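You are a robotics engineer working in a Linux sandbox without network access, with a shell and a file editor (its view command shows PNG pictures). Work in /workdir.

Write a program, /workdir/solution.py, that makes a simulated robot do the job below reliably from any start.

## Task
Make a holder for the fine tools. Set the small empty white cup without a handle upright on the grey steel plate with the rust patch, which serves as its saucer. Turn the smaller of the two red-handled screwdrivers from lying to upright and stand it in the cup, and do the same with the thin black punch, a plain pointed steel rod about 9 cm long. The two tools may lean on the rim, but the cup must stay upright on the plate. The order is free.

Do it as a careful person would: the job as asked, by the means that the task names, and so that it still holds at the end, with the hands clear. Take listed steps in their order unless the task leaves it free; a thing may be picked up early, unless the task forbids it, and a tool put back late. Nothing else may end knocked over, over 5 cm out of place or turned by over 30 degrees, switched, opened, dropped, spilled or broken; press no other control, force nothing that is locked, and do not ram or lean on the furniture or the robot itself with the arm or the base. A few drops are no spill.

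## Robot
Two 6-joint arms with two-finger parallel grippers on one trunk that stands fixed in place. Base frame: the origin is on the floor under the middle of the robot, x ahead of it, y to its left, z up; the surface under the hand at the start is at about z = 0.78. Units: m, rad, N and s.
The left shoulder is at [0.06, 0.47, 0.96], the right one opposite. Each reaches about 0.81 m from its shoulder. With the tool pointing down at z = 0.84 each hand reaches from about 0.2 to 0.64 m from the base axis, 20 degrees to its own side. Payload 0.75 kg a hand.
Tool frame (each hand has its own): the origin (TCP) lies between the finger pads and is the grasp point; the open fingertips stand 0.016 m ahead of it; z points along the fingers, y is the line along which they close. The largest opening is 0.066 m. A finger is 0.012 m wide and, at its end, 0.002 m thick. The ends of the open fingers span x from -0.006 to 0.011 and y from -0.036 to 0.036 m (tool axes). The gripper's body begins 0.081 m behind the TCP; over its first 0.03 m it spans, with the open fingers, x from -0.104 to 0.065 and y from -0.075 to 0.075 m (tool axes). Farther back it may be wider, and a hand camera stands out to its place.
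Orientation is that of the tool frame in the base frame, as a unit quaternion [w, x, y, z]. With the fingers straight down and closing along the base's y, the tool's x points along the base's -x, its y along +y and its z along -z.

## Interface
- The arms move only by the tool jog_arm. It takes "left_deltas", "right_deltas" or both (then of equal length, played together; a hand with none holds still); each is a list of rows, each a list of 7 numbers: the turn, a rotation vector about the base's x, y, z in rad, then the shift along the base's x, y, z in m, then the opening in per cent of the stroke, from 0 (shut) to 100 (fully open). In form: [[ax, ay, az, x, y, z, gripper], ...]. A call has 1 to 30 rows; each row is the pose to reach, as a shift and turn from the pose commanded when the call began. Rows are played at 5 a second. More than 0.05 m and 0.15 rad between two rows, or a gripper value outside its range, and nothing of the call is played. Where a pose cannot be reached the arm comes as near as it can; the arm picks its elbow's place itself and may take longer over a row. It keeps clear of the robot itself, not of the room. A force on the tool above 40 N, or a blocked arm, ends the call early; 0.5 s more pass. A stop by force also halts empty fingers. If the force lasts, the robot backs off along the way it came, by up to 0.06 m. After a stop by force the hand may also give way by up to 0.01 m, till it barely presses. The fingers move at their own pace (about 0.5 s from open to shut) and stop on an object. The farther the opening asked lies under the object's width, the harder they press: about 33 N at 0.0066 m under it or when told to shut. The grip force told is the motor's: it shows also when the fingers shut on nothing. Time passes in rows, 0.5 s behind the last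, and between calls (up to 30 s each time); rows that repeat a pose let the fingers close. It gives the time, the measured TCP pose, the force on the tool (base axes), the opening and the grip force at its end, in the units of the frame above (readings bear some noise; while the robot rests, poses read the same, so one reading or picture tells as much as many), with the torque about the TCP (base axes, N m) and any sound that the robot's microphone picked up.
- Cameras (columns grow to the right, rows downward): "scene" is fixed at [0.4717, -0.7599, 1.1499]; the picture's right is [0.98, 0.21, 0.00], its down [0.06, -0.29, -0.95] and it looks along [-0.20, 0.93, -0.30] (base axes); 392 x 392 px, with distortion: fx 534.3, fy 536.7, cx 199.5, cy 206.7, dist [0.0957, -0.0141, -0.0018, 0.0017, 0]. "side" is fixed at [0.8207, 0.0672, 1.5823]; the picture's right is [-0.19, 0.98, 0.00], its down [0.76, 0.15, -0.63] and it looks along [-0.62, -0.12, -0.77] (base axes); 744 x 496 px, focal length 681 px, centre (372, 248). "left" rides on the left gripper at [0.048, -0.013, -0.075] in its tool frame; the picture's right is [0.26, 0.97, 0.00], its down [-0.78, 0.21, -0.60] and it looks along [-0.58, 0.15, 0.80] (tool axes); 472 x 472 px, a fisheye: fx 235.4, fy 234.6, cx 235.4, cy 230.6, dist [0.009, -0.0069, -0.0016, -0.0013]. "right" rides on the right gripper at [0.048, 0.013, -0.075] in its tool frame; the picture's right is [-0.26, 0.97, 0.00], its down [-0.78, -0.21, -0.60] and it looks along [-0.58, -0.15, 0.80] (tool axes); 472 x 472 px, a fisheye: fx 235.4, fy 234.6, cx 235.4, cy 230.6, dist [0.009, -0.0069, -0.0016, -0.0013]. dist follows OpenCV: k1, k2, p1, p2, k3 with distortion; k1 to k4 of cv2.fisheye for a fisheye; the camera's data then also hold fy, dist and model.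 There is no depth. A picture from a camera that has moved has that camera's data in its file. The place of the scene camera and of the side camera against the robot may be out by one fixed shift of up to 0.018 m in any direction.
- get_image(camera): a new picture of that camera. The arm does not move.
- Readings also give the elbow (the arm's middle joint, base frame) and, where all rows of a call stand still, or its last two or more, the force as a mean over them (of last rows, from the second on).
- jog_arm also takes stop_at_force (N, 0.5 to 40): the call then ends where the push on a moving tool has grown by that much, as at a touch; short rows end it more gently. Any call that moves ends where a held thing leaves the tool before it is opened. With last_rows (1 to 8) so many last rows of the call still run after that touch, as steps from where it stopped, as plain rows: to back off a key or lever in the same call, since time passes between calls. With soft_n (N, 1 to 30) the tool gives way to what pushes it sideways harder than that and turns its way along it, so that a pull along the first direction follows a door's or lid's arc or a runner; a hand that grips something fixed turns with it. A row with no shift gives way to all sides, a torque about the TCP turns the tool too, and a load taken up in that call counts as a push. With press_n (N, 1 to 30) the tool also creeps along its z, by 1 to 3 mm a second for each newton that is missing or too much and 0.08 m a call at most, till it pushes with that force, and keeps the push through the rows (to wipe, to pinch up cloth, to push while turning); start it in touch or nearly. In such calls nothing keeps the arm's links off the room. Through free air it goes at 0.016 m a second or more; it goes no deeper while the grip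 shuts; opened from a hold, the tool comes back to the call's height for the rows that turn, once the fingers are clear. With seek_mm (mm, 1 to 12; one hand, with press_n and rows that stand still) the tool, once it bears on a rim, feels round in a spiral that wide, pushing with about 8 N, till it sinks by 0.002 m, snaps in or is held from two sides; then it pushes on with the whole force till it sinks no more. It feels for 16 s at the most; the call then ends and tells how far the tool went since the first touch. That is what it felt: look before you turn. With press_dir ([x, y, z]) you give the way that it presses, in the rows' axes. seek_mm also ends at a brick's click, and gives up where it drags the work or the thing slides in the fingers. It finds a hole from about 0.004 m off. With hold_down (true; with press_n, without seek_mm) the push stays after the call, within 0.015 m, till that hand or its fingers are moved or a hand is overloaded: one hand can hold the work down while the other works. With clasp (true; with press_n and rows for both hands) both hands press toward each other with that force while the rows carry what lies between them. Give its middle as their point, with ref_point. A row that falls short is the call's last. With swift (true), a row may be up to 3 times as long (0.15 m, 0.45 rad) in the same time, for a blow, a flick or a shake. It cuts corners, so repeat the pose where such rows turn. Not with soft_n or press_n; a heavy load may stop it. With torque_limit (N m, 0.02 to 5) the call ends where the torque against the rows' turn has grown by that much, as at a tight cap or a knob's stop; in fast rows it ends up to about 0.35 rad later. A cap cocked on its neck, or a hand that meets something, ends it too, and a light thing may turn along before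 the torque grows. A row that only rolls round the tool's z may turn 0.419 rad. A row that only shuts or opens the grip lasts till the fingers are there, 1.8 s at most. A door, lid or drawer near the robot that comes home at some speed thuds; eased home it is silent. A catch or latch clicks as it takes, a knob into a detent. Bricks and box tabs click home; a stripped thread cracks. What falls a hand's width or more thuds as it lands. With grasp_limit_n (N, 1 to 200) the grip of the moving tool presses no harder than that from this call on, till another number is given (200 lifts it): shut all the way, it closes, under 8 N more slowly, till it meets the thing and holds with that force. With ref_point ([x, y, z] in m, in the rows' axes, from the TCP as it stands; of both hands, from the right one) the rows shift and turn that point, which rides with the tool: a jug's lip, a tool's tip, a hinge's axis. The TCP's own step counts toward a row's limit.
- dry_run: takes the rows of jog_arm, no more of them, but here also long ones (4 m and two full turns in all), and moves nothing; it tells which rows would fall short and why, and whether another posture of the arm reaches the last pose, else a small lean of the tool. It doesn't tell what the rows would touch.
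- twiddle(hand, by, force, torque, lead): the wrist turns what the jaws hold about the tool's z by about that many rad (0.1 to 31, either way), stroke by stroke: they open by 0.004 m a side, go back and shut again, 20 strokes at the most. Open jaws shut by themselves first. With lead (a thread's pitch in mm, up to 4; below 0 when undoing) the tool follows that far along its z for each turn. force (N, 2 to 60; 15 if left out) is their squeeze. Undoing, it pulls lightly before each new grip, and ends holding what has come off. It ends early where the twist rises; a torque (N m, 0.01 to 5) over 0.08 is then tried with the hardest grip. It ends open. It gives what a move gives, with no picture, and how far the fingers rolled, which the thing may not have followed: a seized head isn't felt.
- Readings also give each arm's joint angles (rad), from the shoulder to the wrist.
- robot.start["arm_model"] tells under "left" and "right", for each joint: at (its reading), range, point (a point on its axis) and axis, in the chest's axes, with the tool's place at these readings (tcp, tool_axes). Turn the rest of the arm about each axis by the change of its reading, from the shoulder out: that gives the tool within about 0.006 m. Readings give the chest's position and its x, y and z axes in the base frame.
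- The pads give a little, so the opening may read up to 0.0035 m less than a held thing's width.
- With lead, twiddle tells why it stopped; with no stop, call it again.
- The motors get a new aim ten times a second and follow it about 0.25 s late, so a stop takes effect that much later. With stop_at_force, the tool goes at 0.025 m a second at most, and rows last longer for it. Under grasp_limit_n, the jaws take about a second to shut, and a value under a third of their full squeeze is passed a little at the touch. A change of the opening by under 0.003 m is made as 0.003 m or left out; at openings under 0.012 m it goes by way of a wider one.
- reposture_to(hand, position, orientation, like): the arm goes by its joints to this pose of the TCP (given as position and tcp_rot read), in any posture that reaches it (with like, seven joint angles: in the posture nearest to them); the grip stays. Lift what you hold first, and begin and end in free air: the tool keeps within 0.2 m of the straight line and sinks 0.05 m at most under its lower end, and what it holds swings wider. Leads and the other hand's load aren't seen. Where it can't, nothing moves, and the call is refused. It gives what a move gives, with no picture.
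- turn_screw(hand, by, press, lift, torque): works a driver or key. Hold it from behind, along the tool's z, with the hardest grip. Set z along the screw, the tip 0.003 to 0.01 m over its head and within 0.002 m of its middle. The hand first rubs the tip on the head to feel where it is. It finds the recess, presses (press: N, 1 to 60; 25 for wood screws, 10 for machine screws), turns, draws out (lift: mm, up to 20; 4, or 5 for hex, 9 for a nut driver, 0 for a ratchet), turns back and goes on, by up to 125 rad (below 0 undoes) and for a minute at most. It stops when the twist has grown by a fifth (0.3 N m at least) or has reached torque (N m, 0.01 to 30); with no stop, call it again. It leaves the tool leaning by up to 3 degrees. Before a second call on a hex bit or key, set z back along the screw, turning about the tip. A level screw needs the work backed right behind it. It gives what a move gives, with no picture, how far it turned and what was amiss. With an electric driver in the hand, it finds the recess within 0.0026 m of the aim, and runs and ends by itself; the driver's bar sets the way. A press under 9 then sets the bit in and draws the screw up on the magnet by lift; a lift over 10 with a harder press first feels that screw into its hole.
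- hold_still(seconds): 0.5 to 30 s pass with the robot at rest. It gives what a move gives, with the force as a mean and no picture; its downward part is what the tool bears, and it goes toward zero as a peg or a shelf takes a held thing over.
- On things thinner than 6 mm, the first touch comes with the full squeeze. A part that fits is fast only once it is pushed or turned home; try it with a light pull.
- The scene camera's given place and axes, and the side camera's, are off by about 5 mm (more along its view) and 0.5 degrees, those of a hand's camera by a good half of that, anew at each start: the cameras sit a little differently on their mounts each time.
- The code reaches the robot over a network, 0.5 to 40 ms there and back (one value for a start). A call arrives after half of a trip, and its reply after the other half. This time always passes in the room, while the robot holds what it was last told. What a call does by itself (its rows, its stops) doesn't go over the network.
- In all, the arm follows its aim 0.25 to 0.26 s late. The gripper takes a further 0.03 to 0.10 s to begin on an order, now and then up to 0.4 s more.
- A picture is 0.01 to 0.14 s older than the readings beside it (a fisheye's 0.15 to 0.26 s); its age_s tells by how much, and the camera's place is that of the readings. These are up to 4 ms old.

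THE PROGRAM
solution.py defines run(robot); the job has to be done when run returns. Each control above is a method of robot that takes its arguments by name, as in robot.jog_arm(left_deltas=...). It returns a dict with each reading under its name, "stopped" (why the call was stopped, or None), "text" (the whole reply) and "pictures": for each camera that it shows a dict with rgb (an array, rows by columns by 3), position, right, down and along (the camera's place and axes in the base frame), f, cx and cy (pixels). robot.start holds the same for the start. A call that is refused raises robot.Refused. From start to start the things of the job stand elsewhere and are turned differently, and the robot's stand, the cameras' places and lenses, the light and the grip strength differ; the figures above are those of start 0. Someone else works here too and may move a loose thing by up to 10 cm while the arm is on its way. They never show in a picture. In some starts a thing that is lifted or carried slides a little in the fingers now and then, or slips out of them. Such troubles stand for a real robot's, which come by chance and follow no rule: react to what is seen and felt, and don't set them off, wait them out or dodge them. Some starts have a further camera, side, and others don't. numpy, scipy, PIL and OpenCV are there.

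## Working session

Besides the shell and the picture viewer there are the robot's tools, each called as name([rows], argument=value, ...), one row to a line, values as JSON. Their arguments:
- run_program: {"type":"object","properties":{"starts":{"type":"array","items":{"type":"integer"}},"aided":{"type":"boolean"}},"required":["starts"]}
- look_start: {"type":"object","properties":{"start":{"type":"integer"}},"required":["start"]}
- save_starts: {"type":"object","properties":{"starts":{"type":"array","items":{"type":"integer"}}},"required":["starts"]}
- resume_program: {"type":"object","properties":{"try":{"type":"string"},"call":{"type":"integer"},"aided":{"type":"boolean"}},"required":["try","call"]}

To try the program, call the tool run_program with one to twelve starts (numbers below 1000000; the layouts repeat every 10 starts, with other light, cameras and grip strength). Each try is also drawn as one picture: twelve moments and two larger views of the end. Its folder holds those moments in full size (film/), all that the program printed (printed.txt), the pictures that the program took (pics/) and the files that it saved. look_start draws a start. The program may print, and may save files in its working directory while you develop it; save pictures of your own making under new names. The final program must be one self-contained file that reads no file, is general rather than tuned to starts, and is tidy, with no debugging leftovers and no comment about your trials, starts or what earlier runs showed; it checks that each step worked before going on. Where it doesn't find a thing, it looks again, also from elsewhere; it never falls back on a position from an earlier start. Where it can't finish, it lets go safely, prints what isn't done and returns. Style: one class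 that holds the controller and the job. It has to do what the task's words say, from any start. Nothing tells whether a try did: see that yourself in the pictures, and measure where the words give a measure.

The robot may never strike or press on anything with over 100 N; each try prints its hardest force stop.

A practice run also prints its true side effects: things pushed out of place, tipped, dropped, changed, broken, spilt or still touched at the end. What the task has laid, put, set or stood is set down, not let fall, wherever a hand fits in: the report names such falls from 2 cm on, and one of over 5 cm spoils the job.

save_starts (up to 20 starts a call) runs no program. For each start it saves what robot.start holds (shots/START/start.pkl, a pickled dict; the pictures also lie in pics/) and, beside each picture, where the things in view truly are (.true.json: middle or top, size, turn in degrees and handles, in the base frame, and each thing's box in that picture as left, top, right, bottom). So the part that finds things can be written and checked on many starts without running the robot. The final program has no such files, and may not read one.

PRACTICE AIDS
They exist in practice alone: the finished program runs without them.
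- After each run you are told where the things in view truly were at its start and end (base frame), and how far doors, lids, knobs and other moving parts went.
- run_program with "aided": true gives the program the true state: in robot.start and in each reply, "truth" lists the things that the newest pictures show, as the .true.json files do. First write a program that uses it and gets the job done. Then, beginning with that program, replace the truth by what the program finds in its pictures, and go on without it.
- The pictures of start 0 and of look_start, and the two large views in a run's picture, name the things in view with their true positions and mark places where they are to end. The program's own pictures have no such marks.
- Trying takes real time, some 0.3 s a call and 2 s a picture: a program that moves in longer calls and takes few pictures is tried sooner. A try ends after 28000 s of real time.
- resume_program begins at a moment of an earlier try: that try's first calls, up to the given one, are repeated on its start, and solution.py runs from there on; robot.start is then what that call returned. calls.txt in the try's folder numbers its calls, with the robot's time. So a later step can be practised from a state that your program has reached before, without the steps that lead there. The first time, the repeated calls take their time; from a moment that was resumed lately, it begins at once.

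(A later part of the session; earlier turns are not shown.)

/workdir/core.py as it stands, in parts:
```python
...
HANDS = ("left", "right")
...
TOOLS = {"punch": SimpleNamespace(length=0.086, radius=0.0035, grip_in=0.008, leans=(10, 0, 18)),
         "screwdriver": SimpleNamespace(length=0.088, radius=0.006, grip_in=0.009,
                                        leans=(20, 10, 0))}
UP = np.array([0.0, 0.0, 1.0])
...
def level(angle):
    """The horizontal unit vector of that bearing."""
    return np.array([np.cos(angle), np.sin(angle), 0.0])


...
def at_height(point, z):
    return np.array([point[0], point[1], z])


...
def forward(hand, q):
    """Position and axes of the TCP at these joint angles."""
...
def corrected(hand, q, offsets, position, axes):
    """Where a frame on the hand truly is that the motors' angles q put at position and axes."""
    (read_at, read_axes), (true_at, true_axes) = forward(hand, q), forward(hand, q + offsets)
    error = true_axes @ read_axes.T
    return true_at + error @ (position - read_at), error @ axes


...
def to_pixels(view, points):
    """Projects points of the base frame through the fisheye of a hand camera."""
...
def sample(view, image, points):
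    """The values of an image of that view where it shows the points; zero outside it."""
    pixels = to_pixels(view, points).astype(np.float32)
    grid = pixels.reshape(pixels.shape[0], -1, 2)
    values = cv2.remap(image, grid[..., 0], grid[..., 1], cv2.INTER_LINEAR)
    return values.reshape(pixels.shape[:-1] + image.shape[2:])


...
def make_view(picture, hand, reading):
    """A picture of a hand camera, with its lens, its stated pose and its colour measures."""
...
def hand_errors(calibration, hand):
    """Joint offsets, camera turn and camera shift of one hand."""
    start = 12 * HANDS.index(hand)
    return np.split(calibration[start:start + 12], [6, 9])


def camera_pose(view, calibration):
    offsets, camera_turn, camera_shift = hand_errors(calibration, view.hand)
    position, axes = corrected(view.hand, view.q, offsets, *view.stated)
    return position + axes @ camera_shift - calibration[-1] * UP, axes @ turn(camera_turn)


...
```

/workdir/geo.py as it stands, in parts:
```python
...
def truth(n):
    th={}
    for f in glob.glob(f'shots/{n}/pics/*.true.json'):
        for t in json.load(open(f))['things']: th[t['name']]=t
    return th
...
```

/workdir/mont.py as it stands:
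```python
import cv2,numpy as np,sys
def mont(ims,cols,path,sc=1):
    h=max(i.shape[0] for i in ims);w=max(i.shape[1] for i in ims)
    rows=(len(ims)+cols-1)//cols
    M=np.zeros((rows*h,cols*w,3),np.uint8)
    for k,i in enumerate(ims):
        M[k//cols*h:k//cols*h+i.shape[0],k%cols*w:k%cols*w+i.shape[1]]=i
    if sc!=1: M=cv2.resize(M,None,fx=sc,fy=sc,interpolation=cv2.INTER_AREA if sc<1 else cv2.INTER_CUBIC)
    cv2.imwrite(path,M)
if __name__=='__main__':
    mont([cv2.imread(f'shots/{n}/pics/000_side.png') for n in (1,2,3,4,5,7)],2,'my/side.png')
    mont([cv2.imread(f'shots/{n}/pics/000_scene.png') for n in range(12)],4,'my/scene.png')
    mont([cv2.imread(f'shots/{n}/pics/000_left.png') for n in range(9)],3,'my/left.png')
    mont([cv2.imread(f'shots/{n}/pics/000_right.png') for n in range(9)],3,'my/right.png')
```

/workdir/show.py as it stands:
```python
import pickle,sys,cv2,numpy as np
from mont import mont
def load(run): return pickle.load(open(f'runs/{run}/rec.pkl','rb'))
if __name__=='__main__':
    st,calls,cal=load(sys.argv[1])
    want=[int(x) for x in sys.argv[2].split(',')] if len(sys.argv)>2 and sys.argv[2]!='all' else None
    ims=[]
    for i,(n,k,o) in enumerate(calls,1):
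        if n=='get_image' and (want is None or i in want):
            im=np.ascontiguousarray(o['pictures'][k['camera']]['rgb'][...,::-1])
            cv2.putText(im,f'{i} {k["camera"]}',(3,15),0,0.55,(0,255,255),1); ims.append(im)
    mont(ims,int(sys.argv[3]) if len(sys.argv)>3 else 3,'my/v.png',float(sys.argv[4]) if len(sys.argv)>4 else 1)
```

run_program(starts=[1,2,3,4,5], aided=true)

```text
start 1: the program ran to its end; ended at 148 s after 76 calls; force stops 0; side effects: none; picture: runs/005_start1/film.png
truly, at the start (base frame, m): soap cup middle [0.42, -0.247, 0.815], turned 174.0 degrees; steel plate middle [0.435, -0.133, 0.784], turned 168.0 degrees; small screwdriver middle [0.389, 0.256, 0.786], turned -128.0 degrees; centre punch middle [0.283, -0.109, 0.783], turned 140.0 degrees; large screwdriver middle [0.394, 0.192, 0.792], turned -112.0 degrees; tailstock handwheel middle [0.376, 0.312, 0.883], turned to -0.0 degrees (shut 0.0, open 360.0); t-handle key middle [0.445, 0.134, 0.784], turned -35.0 degrees; wooden mallet middle [0.49, 0.096, 0.811], turned -90.0 degrees; black lever middle [0.455, 0.202, 0.787], turned -162.0 degrees; motor shaft middle [0.515, 0.214, 0.8], turned to -0.0 degrees (shut 0.0, open 360.0); sheet offcut middle [0.546, 0.055, 0.781], turned -90.0 degrees; spare motor middle [0.542, 0.251, 0.828], turned -118.0 degrees; feed handwheel middle [0.312, 0.33, 0.815], turned to 0.0 degrees (shut 0.0, open 360.0); spacer tube middle [0.576, 0.052, 0.787], turned -117.0 degrees; tailstock quill middle [0.376, 0.382, 0.885], slid to 0.0 (shut -0.008, open 0.014); live centre middle [0.376, 0.406, 0.885], turned to 0.0 degrees (shut 0.0, open 360.0)
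truly, at the end (base frame, m): soap cup middle [0.44, -0.139, 0.823], turned -175.0 degrees; steel plate middle [0.435, -0.133, 0.784], turned 168.0 degrees; small screwdriver middle [0.444, -0.135, 0.831], turned -36.0 degrees; centre punch middle [0.449, -0.149, 0.834], turned -45.0 degrees; aluminium bar middle [0.595, -0.111, 0.791], turned 87.0 degrees; brass bar middle [0.595, -0.154, 0.791], turned 86.0 degrees; bar tray middle [0.595, -0.153, 0.785], turned -90.0 degrees; sheet offcut middle [0.546, 0.055, 0.781], turned -90.0 degrees; spacer tube middle [0.576, 0.052, 0.787], turned -117.0 degrees; t-handle key middle [0.445, 0.134, 0.784], turned -35.0 degrees; emery stick middle [0.541, -0.355, 0.785], turned 85.0 degrees; ball-peen hammer middle [0.616, 0.062, 0.791], turned -124.0 degrees; pin punch middle [0.634, 0.037, 0.784], turned -143.0 degrees; wooden mallet middle [0.49, 0.096, 0.811], turned -90.0 degrees; large screwdriver middle [0.394, 0.192, 0.792], turned -112.0 degrees; black plate middle [0.708, 0.014, 0.799], turned -125.0 degrees
truly, parts that move: tailstock handwheel turns from 0 (shut) to 360 (open) degrees: -0 at the start, -0 to -0 on the way, -0 at the end; motor shaft turns from 0 (shut) to 360 (open) degrees: -0 at the start, -0 to -0 on the way, -0 at the end; feed handwheel turns from 0 (shut) to 360 (open) degrees: 0 at the start, 0 to 0 on the way, 0 at the end; tailstock quill slides from -8 (shut) to 14 (open) mm: 0 at the start, 0 to 0 on the way, 0 at the end; live centre turns from 0 (shut) to 360 (open) degrees: 0 at the start, 0 to 0 on the way, 0 at the end; cross slide slides from -22 (shut) to 9 (open) mm: -0 at the start, -0 to -0 on the way, -0 at the end; first chuck jaw slides from 0 (shut) to 4 (open) mm: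 0 at the start, 0 to 0 on the way, 0 at the end; lathe carriage slides from -66 (shut) to 18 (open) mm: 0 at the start, 0 to 0 on the way, 0 at the end
, line 473, in play
    raise RuntimeError(f"the {hand} arm stopped: {self.reading['stopped'] or 'short'}")
RuntimeError: the left arm stopped: short

start 2: the program ran to its end; ended at 170 s after 85 calls; force stops 0; side effects: none; picture: runs/005_start2/film.png
truly, at the start (base frame, m): soap cup middle [0.385, -0.104, 0.815], turned 24.0 degrees; steel plate middle [0.512, -0.092, 0.784], turned -81.0 degrees; small screwdriver middle [0.439, 0.256, 0.786], turned -128.0 degrees; centre punch middle [0.332, 0.008, 0.783], turned -108.0 degrees; tailstock handwheel middle [0.426, 0.312, 0.883], turned to -0.0 degrees (shut 0.0, open 360.0); large screwdriver middle [0.444, 0.193, 0.792], turned -112.0 degrees; feed handwheel middle [0.362, 0.33, 0.815], turned to 0.0 degrees (shut 0.0, open 360.0); tailstock quill middle [0.426, 0.382, 0.885], slid to 0.0 (shut -0.008, open 0.014); black lever middle [0.505, 0.202, 0.787], turned -162.0 degrees; live centre middle [0.426, 0.406, 0.885], turned to 0.0 degrees (shut 0.0, open 360.0); t-handle key middle [0.495, 0.135, 0.784], turned -35.0 degrees; swarf tangle middle [0.38, 0.398, 0.829], turned -90.0 degrees; wooden mallet middle [0.54, 0.096, 0.811], turned -90.0 degrees; motor shaft middle [0.565, 0.214, 0.8], turned to -0.0 degrees (shut 0.0, open 360.0); cross slide middle [0.372, 0.443, 0.849], slid to -0.0 (shut -0.022, open 0.009); spare motor middle [0.592, 0.251, 0.828], turned -118.0 degrees
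truly, at the end (base frame, m): soap cup middle [0.513, -0.094, 0.823], turned 16.0 degrees; steel plate middle [0.512, -0.092, 0.784], turned -81.0 degrees; small screwdriver middle [0.514, -0.094, 0.83], turned 100.0 degrees; centre punch middle [0.526, -0.101, 0.834], turned -59.0 degrees; live centre middle [0.426, 0.406, 0.885], turned to 0.0 degrees (shut 0.0, open 360.0); tailstock quill middle [0.426, 0.382, 0.885], slid to 0.0 (shut -0.008, open 0.014); cross slide middle [0.372, 0.443, 0.849], slid to -0.0 (shut -0.022, open 0.009); cross slide handwheel middle [0.284, 0.453, 0.827], turned to -0.0 degrees (shut 0.0, open 360.0); half-turned bar middle [0.426, 0.477, 0.885], turned 86.0 degrees; tailstock handwheel middle [0.426, 0.312, 0.883], turned to -0.0 degrees (shut 0.0, open 360.0); second chuck jaw middle [0.41, 0.53, 0.885], slid to 0.0 (shut 0.0, open 0.004); first chuck jaw middle [0.434, 0.53, 0.898], slid to 0.0 (shut 0.0, open 0.004); lathe carriage middle [0.366, 0.453, 0.825], slid to 0.0 (shut -0.066, open 0.018); lathe chuck middle [0.426, 0.545, 0.885], turned to 0.0 degrees (shut 0.0, open 360.0); feed handwheel middle [0.362, 0.33, 0.815], turned to 0.0 degrees (shut 0.0, open 360.0); paper strip middle [0.34, 0.464, 0.788], its own corners [[0.333, 0.578, 0.788], [0.333, 0.351, 0.788], [0.346, 0.351, 0.788], [0.346, 0.578, 0.788]], 100% lying open
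truly, parts that move: tailstock handwheel turns from 0 (shut) to 360 (open) degrees: -0 at the start, -0 to -0 on the way, -0 at the end; feed handwheel turns from 0 (shut) to 360 (open) degrees: 0 at the start, 0 to 0 on the way, 0 at the end; tailstock quill slides from -8 (shut) to 14 (open) mm: 0 at the start, 0 to 0 on the way, 0 at the end; live centre turns from 0 (shut) to 360 (open) degrees: 0 at the start, 0 to 0 on the way, 0 at the end; motor shaft turns from 0 (shut) to 360 (open) degrees: -0 at the start, -0 to -0 on the way, -0 at the end; cross slide slides from -22 (shut) to 9 (open) mm: -0 at the start, -0 to -0 on the way, -0 at the end; lathe carriage slides from -66 (shut) to 18 (open) mm: 0 at the start, 0 to 0 on the way, 0 at the end; first chuck jaw slides from 0 (shut) to 4 (open) mm: 0 at the start, 0 to 0 on the way, 0 at the end

start 3: the program ran to its end; ended at 174 s after 81 calls; force stops 0; side effects: none; picture: runs/005_start3/film.png
truly, at the start (base frame, m): soap cup middle [0.35, -0.239, 0.815], turned 129.0 degrees; steel plate middle [0.458, -0.101, 0.784], turned 94.0 degrees; small screwdriver middle [0.389, 0.256, 0.786], turned -128.0 degrees; centre punch middle [0.271, 0.111, 0.783], turned 84.0 degrees; large screwdriver middle [0.394, 0.192, 0.792], turned -112.0 degrees; t-handle key middle [0.445, 0.134, 0.784], turned -35.0 degrees; tailstock handwheel middle [0.376, 0.312, 0.883], turned to -0.0 degrees (shut 0.0, open 360.0); wooden mallet middle [0.49, 0.096, 0.811], turned -90.0 degrees; black lever middle [0.455, 0.202, 0.787], turned -162.0 degrees; sheet offcut middle [0.546, 0.055, 0.781], turned -90.0 degrees; motor shaft middle [0.515, 0.214, 0.8], turned to -0.0 degrees (shut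 0.0, open 360.0); spacer tube middle [0.576, 0.052, 0.787], turned -117.0 degrees; spare motor middle [0.542, 0.251, 0.828], turned -118.0 degrees; feed handwheel middle [0.312, 0.33, 0.815], turned to 0.0 degrees (shut 0.0, open 360.0); tailstock quill middle [0.376, 0.382, 0.885], slid to 0.0 (shut -0.008, open 0.014); ball-peen hammer middle [0.616, 0.062, 0.791], turned -124.0 degrees
truly, at the end (base frame, m): soap cup middle [0.459, -0.098, 0.823], turned 134.0 degrees; steel plate middle [0.458, -0.101, 0.784], turned 94.0 degrees; small screwdriver middle [0.458, -0.085, 0.835], turned 96.0 degrees; centre punch middle [0.472, -0.102, 0.834], turned -32.0 degrees; live centre middle [0.376, 0.406, 0.885], turned to 0.0 degrees (shut 0.0, open 360.0); tailstock quill middle [0.376, 0.382, 0.885], slid to 0.0 (shut -0.008, open 0.014); half-turned bar middle [0.376, 0.476, 0.885], turned 86.0 degrees; tailstock handwheel middle [0.376, 0.312, 0.883], turned to -0.0 degrees (shut 0.0, open 360.0); cross slide middle [0.322, 0.443, 0.849], slid to -0.0 (shut -0.022, open 0.009); first chuck jaw middle [0.384, 0.53, 0.898], slid to 0.0 (shut 0.0, open 0.004); second chuck jaw middle [0.361, 0.53, 0.885], slid to 0.0 (shut 0.0, open 0.004); swarf tangle middle [0.33, 0.398, 0.829], turned -90.0 degrees; cross slide handwheel middle [0.234, 0.453, 0.827], turned to -0.0 degrees (shut 0.0, open 360.0); lathe chuck middle [0.376, 0.545, 0.885], turned to 0.0 degrees (shut 0.0, open 360.0); lathe carriage middle [0.316, 0.453, 0.825], slid to 0.0 (shut -0.066, open 0.018); third chuck jaw middle [0.384, 0.53, 0.872], slid to 0.0 (shut 0.0, open 0.004)
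truly, parts that move: tailstock handwheel turns from 0 (shut) to 360 (open) degrees: -0 at the start, -0 to -0 on the way, -0 at the end; motor shaft turns from 0 (shut) to 360 (open) degrees: -0 at the start, -0 to -0 on the way, -0 at the end; feed handwheel turns from 0 (shut) to 360 (open) degrees: 0 at the start, 0 to 0 on the way, 0 at the end; tailstock quill slides from -8 (shut) to 14 (open) mm: 0 at the start, 0 to 0 on the way, 0 at the end; live centre turns from 0 (shut) to 360 (open) degrees: 0 at the start, 0 to 0 on the way, 0 at the end; cross slide slides from -22 (shut) to 9 (open) mm: -0 at the start, -0 to -0 on the way, -0 at the end; first chuck jaw slides from 0 (shut) to 4 (open) mm: 0 at the start, 0 to 0 on the way, 0 at the end; lathe carriage slides from -66 (shut) to 18 (open) mm: 0 at the start, 0 to 0 on the way, 0 at the end

start 4: the program ran to its end; ended at 137 s after 72 calls; force stops 0; side effects: none; picture: runs/005_start4/film.png
truly, at the start (base frame, m): soap cup middle [0.468, -0.328, 0.815], turned -177.0 degrees; steel plate middle [0.505, -0.169, 0.784], turned -101.0 degrees; small screwdriver middle [0.439, 0.206, 0.786], turned -128.0 degrees; centre punch middle [0.346, -0.046, 0.783], turned -18.0 degrees; large screwdriver middle [0.444, 0.142, 0.792], turned -112.0 degrees; tailstock handwheel middle [0.426, 0.262, 0.883], turned to -0.0 degrees (shut 0.0, open 360.0); t-handle key middle [0.495, 0.084, 0.784], turned -35.0 degrees; black lever middle [0.505, 0.152, 0.787], turned -162.0 degrees; wooden mallet middle [0.54, 0.046, 0.811], turned -90.0 degrees; feed handwheel middle [0.362, 0.28, 0.815], turned to 0.0 degrees (shut 0.0, open 360.0); motor shaft middle [0.565, 0.164, 0.8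], turned to -0.0 degrees (shut 0.0, open 360.0); sheet offcut middle [0.596, 0.005, 0.781], turned -90.0 degrees; spare motor middle [0.592, 0.201, 0.828], turned -118.0 degrees; drill lever middle [0.735, -0.445, 1.043], turned to -0.0 degrees (shut 0.0, open 72.0); swarf tangle middle [0.38, 0.348, 0.829], turned -90.0 degrees; spacer tube middle [0.626, 0.002, 0.787], turned -117.0 degrees
truly, at the end (base frame, m): soap cup middle [0.502, -0.156, 0.823], turned -161.0 degrees; steel plate middle [0.505, -0.169, 0.784], turned -101.0 degrees; small screwdriver middle [0.51, -0.148, 0.832], turned -44.0 degrees; centre punch middle [0.509, -0.162, 0.833], turned -33.0 degrees; aluminium bar middle [0.645, -0.161, 0.791], turned 87.0 degrees; sheet offcut middle [0.596, 0.005, 0.781], turned -90.0 degrees; brass bar middle [0.645, -0.204, 0.791], turned 86.0 degrees; bar tray middle [0.645, -0.203, 0.785], turned -90.0 degrees; t-handle key middle [0.495, 0.084, 0.784], turned -35.0 degrees; spacer tube middle [0.626, 0.002, 0.787], turned -117.0 degrees; wooden mallet middle [0.54, 0.046, 0.811], turned -90.0 degrees; ball-peen hammer middle [0.666, 0.012, 0.791], turned -124.0 degrees; pin punch middle [0.684, -0.013, 0.784], turned -143.0 degrees; large screwdriver middle [0.444, 0.142, 0.792], turned -112.0 degrees; black lever middle [0.505, 0.152, 0.787], turned -162.0 degrees; black plate middle [0.758, -0.036, 0.799], turned -125.0 degrees
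truly, parts that move: tailstock handwheel turns from 0 (shut) to 360 (open) degrees: -0 at the start, -0 to -0 on the way, -0 at the end; feed handwheel turns from 0 (shut) to 360 (open) degrees: 0 at the start, 0 to 0 on the way, 0 at the end; motor shaft turns from 0 (shut) to 360 (open) degrees: -0 at the start, -0 to -0 on the way, -0 at the end; drill lever turns from 0 (shut) to 72 (open) degrees: -0 at the start, -0 to -0 on the way, -0 at the end; cross slide slides from -22 (shut) to 9 (open) mm: -0 at the start, -0 to -0 on the way, -0 at the end; first chuck jaw slides from 0 (shut) to 4 (open) mm: 0 at the start, 0 to 0 on the way, 0 at the end; second chuck jaw slides from 0 (shut) to 4 (open) mm: 0 at the start, 0 to 0 on the way, 0 at the end; lathe carriage slides from -66 (shut) to 18 (open) mm: 0 at the start, 0 to 0 on the way, 0 at the end
, line 473, in play
    raise RuntimeError(f"the {hand} arm stopped: {self.reading['stopped'] or 'short'}")
RuntimeError: the left arm stopped: short

start 5: the program ran to its end; ended at 133 s after 68 calls; force stops 0; side effects: small screwdriver is still touched; picture: runs/005_start5/film.png
truly, at the start (base frame, m): soap cup middle [0.445, -0.146, 0.815], turned 27.0 degrees; steel plate middle [0.465, -0.03, 0.784], turned -90.0 degrees; small screwdriver middle [0.389, 0.306, 0.786], turned -128.0 degrees; centre punch middle [0.316, 0.115, 0.783], turned 108.0 degrees; large screwdriver middle [0.394, 0.243, 0.792], turned -112.0 degrees; tailstock handwheel middle [0.376, 0.362, 0.883], turned to -0.0 degrees (shut 0.0, open 360.0); t-handle key middle [0.445, 0.185, 0.784], turned -35.0 degrees; wooden mallet middle [0.49, 0.146, 0.811], turned -90.0 degrees; black lever middle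 [0.455, 0.252, 0.787], turned -162.0 degrees; motor shaft middle [0.515, 0.264, 0.8], turned to -0.0 degrees (shut 0.0, open 360.0); feed handwheel middle [0.312, 0.38, 0.815], turned to 0.0 degrees (shut 0.0, open 360.0); tailstock quill middle [0.376, 0.432, 0.885], slid to 0.0 (shut -0.008, open 0.014); sheet offcut middle [0.546, 0.105, 0.781], turned -90.0 degrees; spare motor middle [0.542, 0.301, 0.828], turned -118.0 degrees; live centre middle [0.376, 0.456, 0.885], turned to 0.0 degrees (shut 0.0, open 360.0); spacer tube middle [0.576, 0.102, 0.787], turned -117.0 degrees
truly, at the end (base frame, m): soap cup middle [0.467, -0.034, 0.823], turned 29.0 degrees; steel plate middle [0.465, -0.03, 0.784], turned -90.0 degrees; small screwdriver middle [0.354, 0.245, 0.787], turned -129.0 degrees; centre punch middle [0.479, -0.038, 0.834], turned -30.0 degrees; large screwdriver middle [0.394, 0.243, 0.792], turned -112.0 degrees; socket screw middle [0.439, 0.264, 0.783], turned 71.0 degrees; black lever middle [0.455, 0.252, 0.787], turned -162.0 degrees; tailstock handwheel middle [0.376, 0.362, 0.883], turned to -0.0 degrees (shut 0.0, open 360.0); feed handwheel middle [0.312, 0.38, 0.815], turned to 0.0 degrees (shut 0.0, open 360.0); motor shaft middle [0.515, 0.264, 0.8], turned to -0.0 degrees (shut 0.0, open 360.0); t-handle key middle [0.445, 0.185, 0.784], turned -35.0 degrees; wooden mallet middle [0.49, 0.146, 0.811], turned -90.0 degrees; spare motor middle [0.542, 0.301, 0.828], turned -118.0 degrees; tailstock quill middle [0.376, 0.432, 0.885], slid to 0.0 (shut -0.008, open 0.014); swarf ball middle [0.356, 0.45, 0.837], turned -90.0 degrees; swarf tangle middle [0.33, 0.448, 0.829], turned -90.0 degrees
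truly, parts that move: tailstock handwheel turns from 0 (shut) to 360 (open) degrees: -0 at the start, -0 to -0 on the way, -0 at the end; motor shaft turns from 0 (shut) to 360 (open) degrees: -0 at the start, -0 to -0 on the way, -0 at the end; feed handwheel turns from 0 (shut) to 360 (open) degrees: 0 at the start, 0 to 0 on the way, 0 at the end; tailstock quill slides from -8 (shut) to 14 (open) mm: 0 at the start, 0 to 0 on the way, 0 at the end; live centre turns from 0 (shut) to 360 (open) degrees: 0 at the start, 0 to 0 on the way, 0 at the end; cross slide slides from -22 (shut) to 9 (open) mm: -0 at the start, -0 to -0 on the way, -0 at the end; first chuck jaw slides from 0 (shut) to 4 (open) mm: 0 at the start, 0 to 0 on the way, 0 at the end; second chuck jaw slides from 0 (shut) to 4 (open) mm: 0 at the start, 0 to 0 on the way, 0 at the end
 line 838, in pick_tool
    raise RuntimeError(f"the fingers did not close on the {name}")
RuntimeError: the fingers did not close on the screwdriver
```

```bash
cd /workdir && for s in 1 4 5; do echo "== $s"; awk '/hover_over screwdriver/{f=1} f' runs/005_start$s/dbg.txt | grep -v '^  File\|^    \|^Trace' | cut -c1-260; done; grep -h '!!' runs/005_start[23]/dbg.txt | cut -c1-250; grep -h survey runs/005*/dbg.txt | cut -c1-100
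```

```text
== 1
58 hover_over screwdriver ('left', 0, 20) 9.0484
59 move left [0.364 0.224 0.832] err [-0.1  1.2  0. ] [ 0.1 -0.2 -0. ] F [2.8, -2.4, 6.3]
60 move left [0.364 0.224 0.804] err [-0.3 -0.2 -1.7] [0.2 0.  0.2] F [3.2, -2.8, 5.9]
61 move left [0.364 0.224 0.795] err [-0.1 -0.1  0. ] [ 0.1 -0.   0. ] F [-0.1, -0.7, 8.3]
62 move left [0.364 0.224 0.793] err [ 0.1 -0.3  2.5] [ 0.1 -0.1 -0. ] F [-2.5, 0.4, 12.0]
63 touch_down left [0.364 0.224 0.797] err [-0.1 -0.2 -1.8] [0.1 0.1 0.1] F [4.3, -4.4, -3.3]
64 grip ('left', 0.0) 0.0106 32.2
66 look ('left',) view 22 ties 81 dz 3.0
67 travel left [ 0.468 -0.08   0.951] err [-0.9  0.2 -3.2] [ 0.5  0.1 -0.1] F [-11.4, 17.7, -0.7]
68 look ('left',) view 23 ties 84 dz 2.9
68 update cup 0.0 [[0.441, -0.139, 0.788], [0.441, -0.139, 0.858]]
69 travel left [ 0.446 -0.126  0.961] err [ 0.3  1.8 -3.5] [ 0.2  0.1 -0.1] F [-0.3, 1.0, 4.8]
70 move left [ 0.446 -0.126  0.961] err [-0.7  0.6 -1.3] [0.3 0.1 0.1] F [-11.5, 30.0, -1.0]
71 look ('left',) view 24 ties 87 dz 2.7
72 move left [ 0.446 -0.126  0.879] err [-1.2 -2.8 -0.5] [ 0.1 -0.  -0.3] F [-2.7, 4.6, 4.2]
73 look ('left',) view 25 ties 90 dz 2.3
74 grip ('left', 0.024) 0.0245 0.1
75 move left [ 0.423 -0.114  0.914] err [-0.4 -2.4 -7.6] [0.3 0.1 0.2] F [11.2, -26.2, -8.0]
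RuntimeError: the left arm stopped: short

== 4
56 hover_over screwdriver ('left', 0, 20) 12.0336
57 move left [0.414 0.174 0.832] err [-1.4  0.4 -1.9] [ 0.2  0.  -0.1] F [3.2, -4.4, 5.5]
58 move left [0.414 0.174 0.804] err [-0.6  0.7 -0.8] [ 0.1  0.2 -0.1] F [2.1, -4.0, 5.5]
59 move left [0.414 0.174 0.795] err [0.5 0.6 2.9] [-0.1 -0.3  0.1] F [-0.3, -2.2, 11.3]
60 touch_down left [0.414 0.174 0.797] err [0.3 0.6 1.1] [ 0.  -0.3  0.1] F [-2.4, 3.9, -5.1]
61 grip ('left', 0.0) 0.0105 30.0
63 look ('left',) view 22 ties 77 dz -2.3
64 travel left [ 0.497 -0.07   0.97 ] err [-1.4  0.4 -0.1] [ 0.2  0.2 -0.2] F [5.6, -5.4, 6.9]
65 look ('left',) view 23 ties 80 dz -2.1
65 update cup 0.0 [[0.502, -0.155, 0.788], [0.502, -0.155, 0.858]]
66 travel left [ 0.503 -0.137  0.961] err [-0.3 -0.7  0.8] [-0.  -0.3  0.2] F [2.6, -5.5, 5.1]
67 look ('left',) view 24 ties 82 dz -1.8
68 move left [ 0.503 -0.137  0.879] err [1.4 0.8 1.5] [-0.4  0.1  0.1] F [-0.2, -0.8, 6.5]
69 look ('left',) view 25 ties 84 dz -1.6
70 grip ('left', 0.024) 0.0245 0.1
71 move left [ 0.482 -0.119  0.911] err [ -0.    0.6 -10.6] [ 0.7  0.2 -0.1] F [12.4, -19.8, -11.2]
RuntimeError: the left arm stopped: short

== 5
61 hover_over screwdriver ('left', 0, 20) 8.0337
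62 move left [0.364 0.273 0.832] err [-0.3 -1.  -0.7] [-0.3 -0.1  0.3] F [1.4, -1.9, 6.2]
63 move left [0.364 0.273 0.804] err [ 2.4  0.9 -1.3] [ 0.2 -0.2  0.2] F [1.5, -2.1, 6.4]
64 move left [0.364 0.273 0.804] err [ 0.6 -0.4 -0.6] [-0.2  0.1 -0. ] F [7.8, -6.7, -7.5]
65 move left [0.364 0.273 0.795] err [1.3 0.2 1.4] [ 0.3 -0.3 -0.1] F [2.0, -2.5, 12.3]
66 move left [0.364 0.273 0.793] err [1.4 0.3 3.8] [ 0.3 -0.3 -0.4] F [-2.4, 0.8, 17.0]
67 touch_down left [0.364 0.273 0.797] err [ 2.5 -0.6  0.6] [ 0.1 -0.4 -0.5] F [-3.2, 2.9, -6.7]
68 grip ('left', 0.0) 0.0012 27.1
RuntimeError: the fingers did not close on the screwdriver

18 survey 45 0.2645 [-0.1 -0.2  0.4  0.8  1.5 -0.2] [-0.6 -0.4 -0.   2.8  1.5  0.3] {'cup': ([[0.42,
18 survey 41 0.308 [-0.9  0.4 -0.2  2.2  0.3  1. ] [-0.1 -0.4  0.3  0.1  1.4 -0.7] {'cup': ([[0.385,
18 survey 45 0.275 [-1.7 -0.  -1.2  4.6  0.3 -5. ] [ 0.6  0.2 -1.5 -2.8  1.5  1. ] {'cup': ([[0.35, 
18 survey 44 0.314 [-0.6 -0.3  0.2  1.4  0.3 -0.2] [-0.5 -0.7  0.7  2.1 -1.  -5.1] {'cup': ([[0.468,
18 survey 45 0.269 [-0.3  0.1 -0.1  1.   2.4  2.9] [-1.1 -0.9  1.   3.9  0.6  0.7] {'cup': ([[0.445,
```

```bash
cd /workdir && python3 - <<'E'
from show import load
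import numpy as np
np.set_printoptions(precision=4,suppress=True,linewidth=200)
for run in('005_start1','005_start4'):
    st,calls,cal=load(run)
    for n,k,o in calls[-4:]:
        if n!='jog_arm': continue
        r=np.array(k['left_deltas']);print(len(r),r[-1],o['t'],o['left_position'],o['left_joint angles'],o['left_contact_force'],o['stopped'])
    print(np.array(calls[-1][1]['left_deltas']))
    print(calls[-1][2]['text'][-300:])
E
awk 'NR>60' runs/005_start5/dbg.txt | head -12 | cut -c1-200; python3 show.py 005_start5 all 6 0.6
```

```text
4 [ 0.      0.      0.      0.      0.      0.     36.3636] 143.5 [0.4417, -0.134, 0.8781] [1.148, 0.988, 0.0, 0.909, -1.107, 0.599, 1.4] [2.6, -3.8, -0.8] None
10 [-0.0308 -0.0119  0.008  -0.0226  0.0137  0.059  36.3636] 146.1 [0.4195, -0.1214, 0.9061] [1.178, 0.862, 0.0, 1.054, -1.129, 0.627, 1.445] [11.2, -26.2, -8.0] None
5 [-0.0105 -0.0054  0.0008  0.0004 -0.0008  0.0434 36.3636] 147.6 [0.4186, -0.1213, 0.9417] [1.18, 0.813, 0.0, 1.025, -1.033, 0.665, 1.328] [1.6, -1.2, -8.7] None
[[-0.0092 -0.0029  0.001   0.001  -0.0023  0.0133 36.3636]
 [-0.0097 -0.0037  0.0009  0.0008 -0.0018  0.0233 36.3636]
 [-0.0101 -0.0046  0.0008  0.0006 -0.0013  0.0334 36.3636]
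 [-0.0105 -0.0054  0.0008  0.0004 -0.0008  0.0434 36.3636]
 [-0.0105 -0.0054  0.0008  0.0004 -0.0008  0.0434 36.3636]]
right_grip_force: 0.0
right_joint angles: [0.339, -0.473, 0.0, 1.892, -0.061, 1.682, -0.023]
right_elbow: [-0.0189, -0.4983, 1.2539]
left joints allow a turn about the tool's z of: [4.363, -1.745]
chest position: [0.0001, -0.0001, 0.96]
chest axes: [[1.0, 0.0, 0.0], [0.0, 1.0, 0.0], [0.0, 0.0, 1.0]]
4 [ 0.      0.      0.      0.      0.      0.     36.3636] 132.9 [0.5058, -0.1342, 0.8766] [1.011, 1.063, 0.0, 0.826, -1.155, 0.316, 1.299] [2.2, -4.5, -1.9] None
10 [-0.022  -0.0193  0.0007 -0.023   0.0151  0.0558 36.3636] 135.4 [0.4835, -0.1167, 0.8968] [1.03, 0.911, 0.0, 1.049, -1.337, 0.316, 1.491] [12.4, -19.8, -11.2] None
5 [-0.0073 -0.0038 -0.0037  0.     -0.      0.0423 36.3636] 136.9 [0.4826, -0.1165, 0.9327] [1.03, 0.855, 0.0, 1.03, -1.103, 0.344, 1.248] [-0.4, 2.2, -7.8] None
[[-0.0071 -0.0045 -0.0012  0.0009 -0.0015  0.0129 36.3636]
 [-0.0072 -0.0042 -0.002   0.0006 -0.001   0.0227 36.3636]
 [-0.0072 -0.004  -0.0028  0.0003 -0.0005  0.0325 36.3636]
 [-0.0073 -0.0038 -0.0037  0.     -0.      0.0423 36.3636]
 [-0.0073 -0.0038 -0.0037  0.     -0.      0.0423 36.3636]]
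0.0657
right_grip_force: 0.0
right_joint angles: [0.326, -0.48, 0.0, 1.89, -0.044, 1.731, 0.058]
right_elbow: [-0.0209, -0.4971, 1.254]
left joints allow a turn about the tool's z of: [4.189, -1.745]
chest position: [0.0001, -0.0, 0.96]
chest axes: [[1.0, 0.0, 0.0], [0.0, 1.0, 0.0], [0.0, 0.0, 1.0]]
57 travel right [ 0.461 -0.059  0.937] err [-0.4  0.8 -6.6] [-0.4  0.5 -0.2] F [3.3, 3.5, 6.1]
58 look ('right',) view 20 ties 74 dz 0.3
58 update cup 0.001 [[0.467, -0.034, 0.788], [0.467, -0.034, 0.858]]
59 travel right [ 0.27 -0.4   1.1 ] err [-1.4 -1.1  3.3] [ 0.1 -1.1  0.3] F [9.8, 4.1, 6.3]
60 travel left [0.364 0.274 0.847] err [ 0.1 -0.7 -3.2] [ 0.5 -0.3 -0.1] F [2.1, -0.7, 5.2]
61 look ('left',) view 21 ties 77 dz 0.0
61 update screwdriver 0.001 [[0.3619, 0.2703, 0.786], [0.4161, 0.3397, 0.786]]
61 hover_over screwdriver ('left', 0, 20) 8.0337
62 move left [0.364 0.273 0.832] err [-0.3 -1.  -0.7] [-0.3 -0.1  0.3] F [1.4, -1.9, 6.2]
63 move left [0.364 0.273 0.804] err [ 2.4  0.9 -1.3] [ 0.2 -0.2  0.2] F [1.5, -2.1, 6.4]
64 move left [0.364 0.273 0.804] err [ 0.6 -0.4 -0.6] [-0.2  0.1 -0. ] F [7.8, -6.7, -7.5]
65 move left [0.364 0.273 0.795] err [1.3 0.2 1.4] [ 0.3 -0.3 -0.1] F [2.0, -2.5, 12.3]
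```

View /workdir/my/v.png

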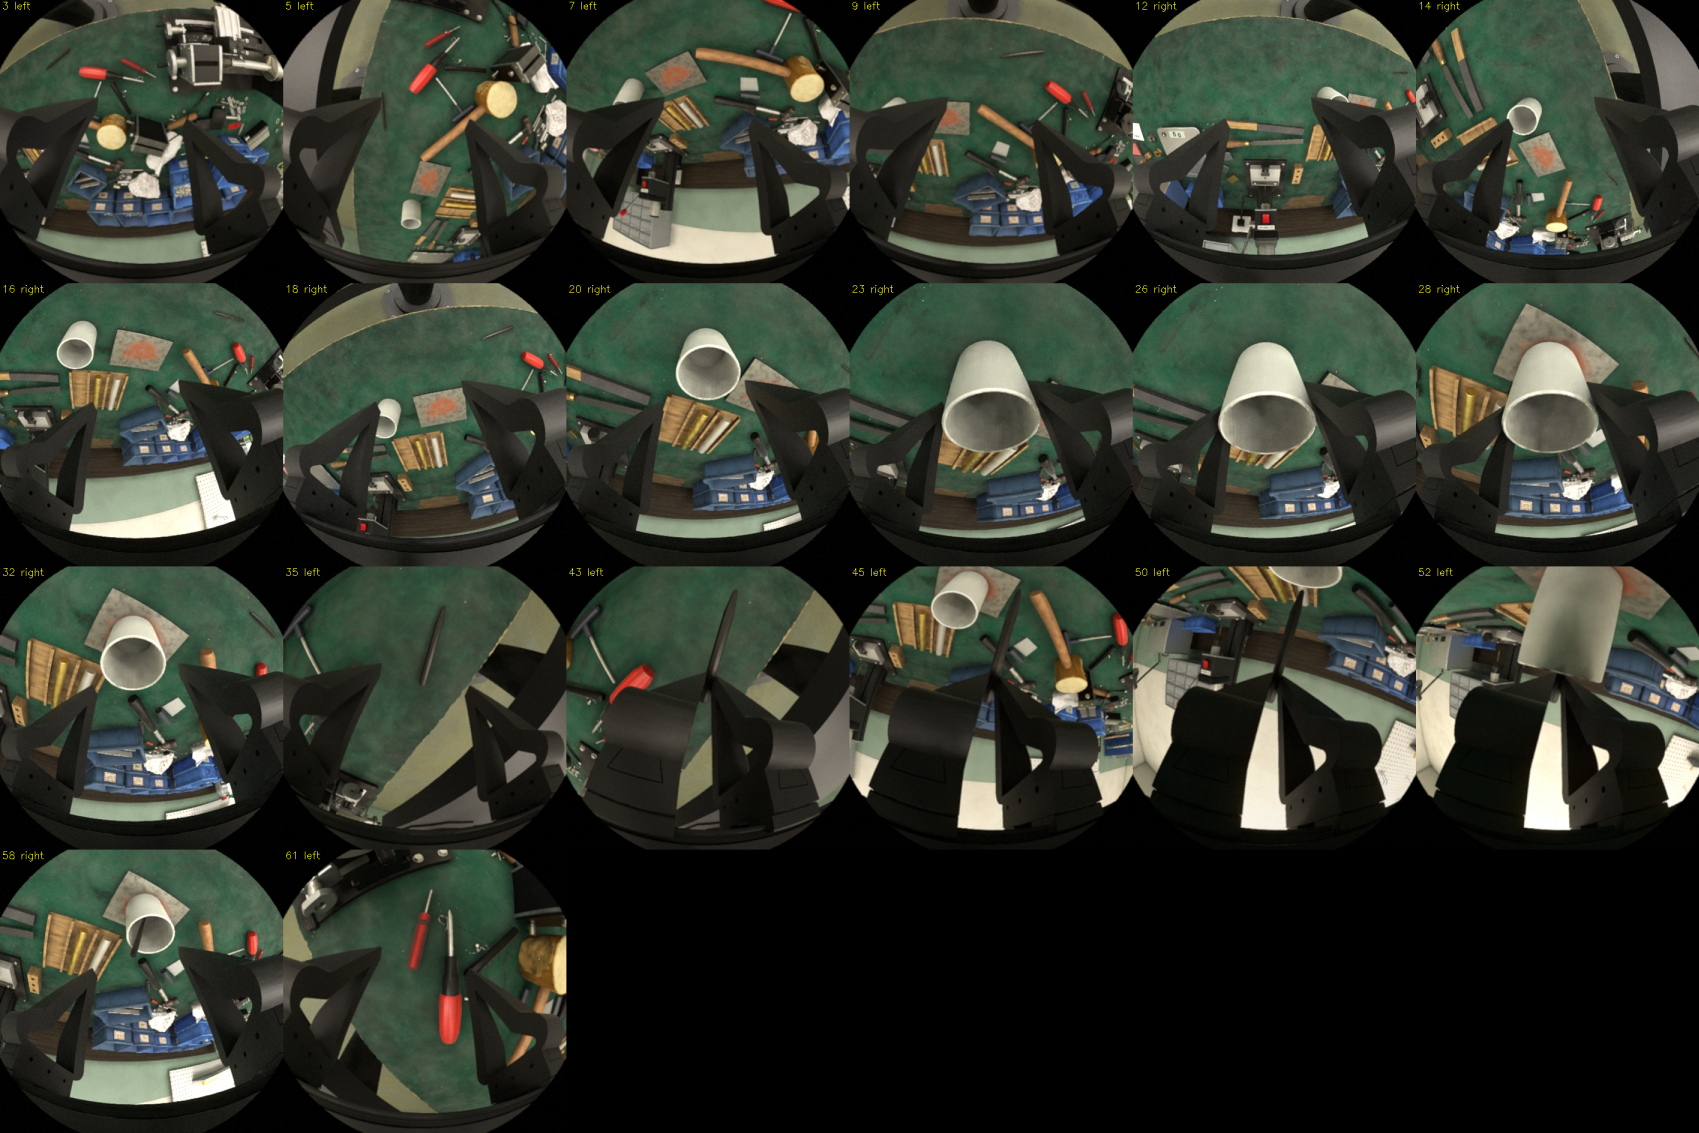

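```bash
cd /workdir
cat > har.py <<'E'
import pickle,numpy as np,cv2,glob,time,os
from core import *
from mont import mont
np.set_printoptions(precision=4,suppress=True,linewidth=200)
NAMES={'cup':'soap cup','plate':'steel plate','punch':'centre punch','screwdriver':'small screwdriver'}
def views(run,only=None):
    st,calls,cal=pickle.load(open(f'runs/{run}/rec.pkl','rb'))
    rd=st; out=[]; tr={t['name']:t for t in st.get('truth',[])}
    for i,(n,k,o) in enumerate(calls,1):
        for t in o.get('truth',[]): tr[t['name']]=t
        if n=='jog_arm': rd=o
        if n!='get_image' or k['camera'] not in HANDS or (only and i not in only): continue
        v=make_view(o['pictures'][k['camera']],k['camera'],rd)
        v.position,v.axes=camera_pose(v,cal); v.call=i; v.run=run
        v.truth={a:tr[b] for a,b in NAMES.items() if b in tr}; v.shown={a for a,b in NAMES.items() if b in [t['name'] for t in o.get('truth',[])]}
        p,R=corrected(v.hand,v.q,hand_errors(cal,v.hand)[0],*forward(v.hand,v.q)); v.tcp=p-cal[-1]*UP; v.tool=R
        out.append(v)
    return out
def draw(v,pts,col=(0,255,255),im=None,sc=1):
    if im is None:
        im=np.ascontiguousarray(v.rgb[...,::-1])
        if sc!=1: im=cv2.resize(im,None,fx=sc,fy=sc,interpolation=cv2.INTER_CUBIC)
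    for u in to_pixels(v,np.reshape(pts,(-1,3))): cv2.circle(im,tuple(np.round((u+0.5)*sc-0.5).astype(int)),0 if sc==1 else 1,col,-1)
    return im
E
cat > t7.py <<'E'
from har import *
ims=[]
for run in ['004_start0']+[f'005_start{i}' for i in range(1,6)]:
    vs=views(run)
    for name in('punch','screwdriver'):
        c=[v for v in vs if name in v.shown and v.opening>0.06 and abs(v.truth[name]['centre'][2]-0.785)<0.004]
        c.sort(key=lambda v:np.linalg.norm(v.position-v.truth[name]['centre']))
        for v in (c[0],c[2]):
            t=v.truth[name]; w=-level(np.radians(t['yaw'])); n=np.cross(UP,w)
            s,a=np.meshgrid(np.arange(-0.06,0.06,0.0003),np.arange(-0.02,0.02,0.0003))
            P=at_height(t['centre'],0.78+TOOLS[name].radius)+s[...,None]*w+a[...,None]*n
            ims.append(np.clip(sample(v,v.rgb,P)[...,::-1]*1.6,0,255).astype(np.uint8))
mont(ims,4,'my/v.png')
E
python3 t7.py; python3 - <<'E'
import json,glob
from geo import truth
for n in range(10):
    t=truth(n); print(n,[ (k,t[k].get('size')) for k in ('soap cup','steel plate','centre punch','small screwdriver') if k in t])
E
```

```text
0 [('soap cup', [0.054, 0.054, 0.07]), ('steel plate', [0.11, 0.08, 0.008]), ('centre punch', [0.086, 0.007, 0.007]), ('small screwdriver', [0.088, 0.012, 0.012])]
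1 [('soap cup', [0.054, 0.054, 0.07]), ('steel plate', [0.11, 0.08, 0.008]), ('centre punch', [0.086, 0.007, 0.007]), ('small screwdriver', [0.088, 0.012, 0.012])]
2 [('soap cup', [0.054, 0.054, 0.07]), ('steel plate', [0.11, 0.08, 0.008]), ('centre punch', [0.086, 0.007, 0.007]), ('small screwdriver', [0.088, 0.012, 0.012])]
3 [('soap cup', [0.054, 0.054, 0.07]), ('steel plate', [0.11, 0.08, 0.008]), ('centre punch', [0.086, 0.007, 0.007]), ('small screwdriver', [0.088, 0.012, 0.012])]
4 [('soap cup', [0.054, 0.054, 0.07]), ('steel plate', [0.11, 0.08, 0.008]), ('centre punch', [0.086, 0.007, 0.007]), ('small screwdriver', [0.088, 0.012, 0.012])]
5 [('soap cup', [0.054, 0.054, 0.07]), ('steel plate', [0.11, 0.08, 0.008]), ('centre punch', [0.086, 0.007, 0.007]), ('small screwdriver', [0.088, 0.012, 0.012])]
6 [('soap cup', [0.054, 0.054, 0.07]), ('steel plate', [0.11, 0.08, 0.008]), ('centre punch', [0.086, 0.007, 0.007]), ('small screwdriver', [0.088, 0.012, 0.012])]
7 [('soap cup', [0.054, 0.054, 0.07]), ('steel plate', [0.11, 0.08, 0.008]), ('centre punch', [0.086, 0.007, 0.007]), ('small screwdriver', [0.088, 0.012, 0.012])]
8 [('soap cup', [0.054, 0.054, 0.07]), ('steel plate', [0.11, 0.08, 0.008]), ('centre punch', [0.086, 0.007, 0.007]), ('small screwdriver', [0.088, 0.012, 0.012])]
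9 [('soap cup', [0.054, 0.054, 0.07]), ('steel plate', [0.11, 0.08, 0.008]), ('centre punch', [0.086, 0.007, 0.007]), ('small screwdriver', [0.088, 0.012, 0.012])]
```

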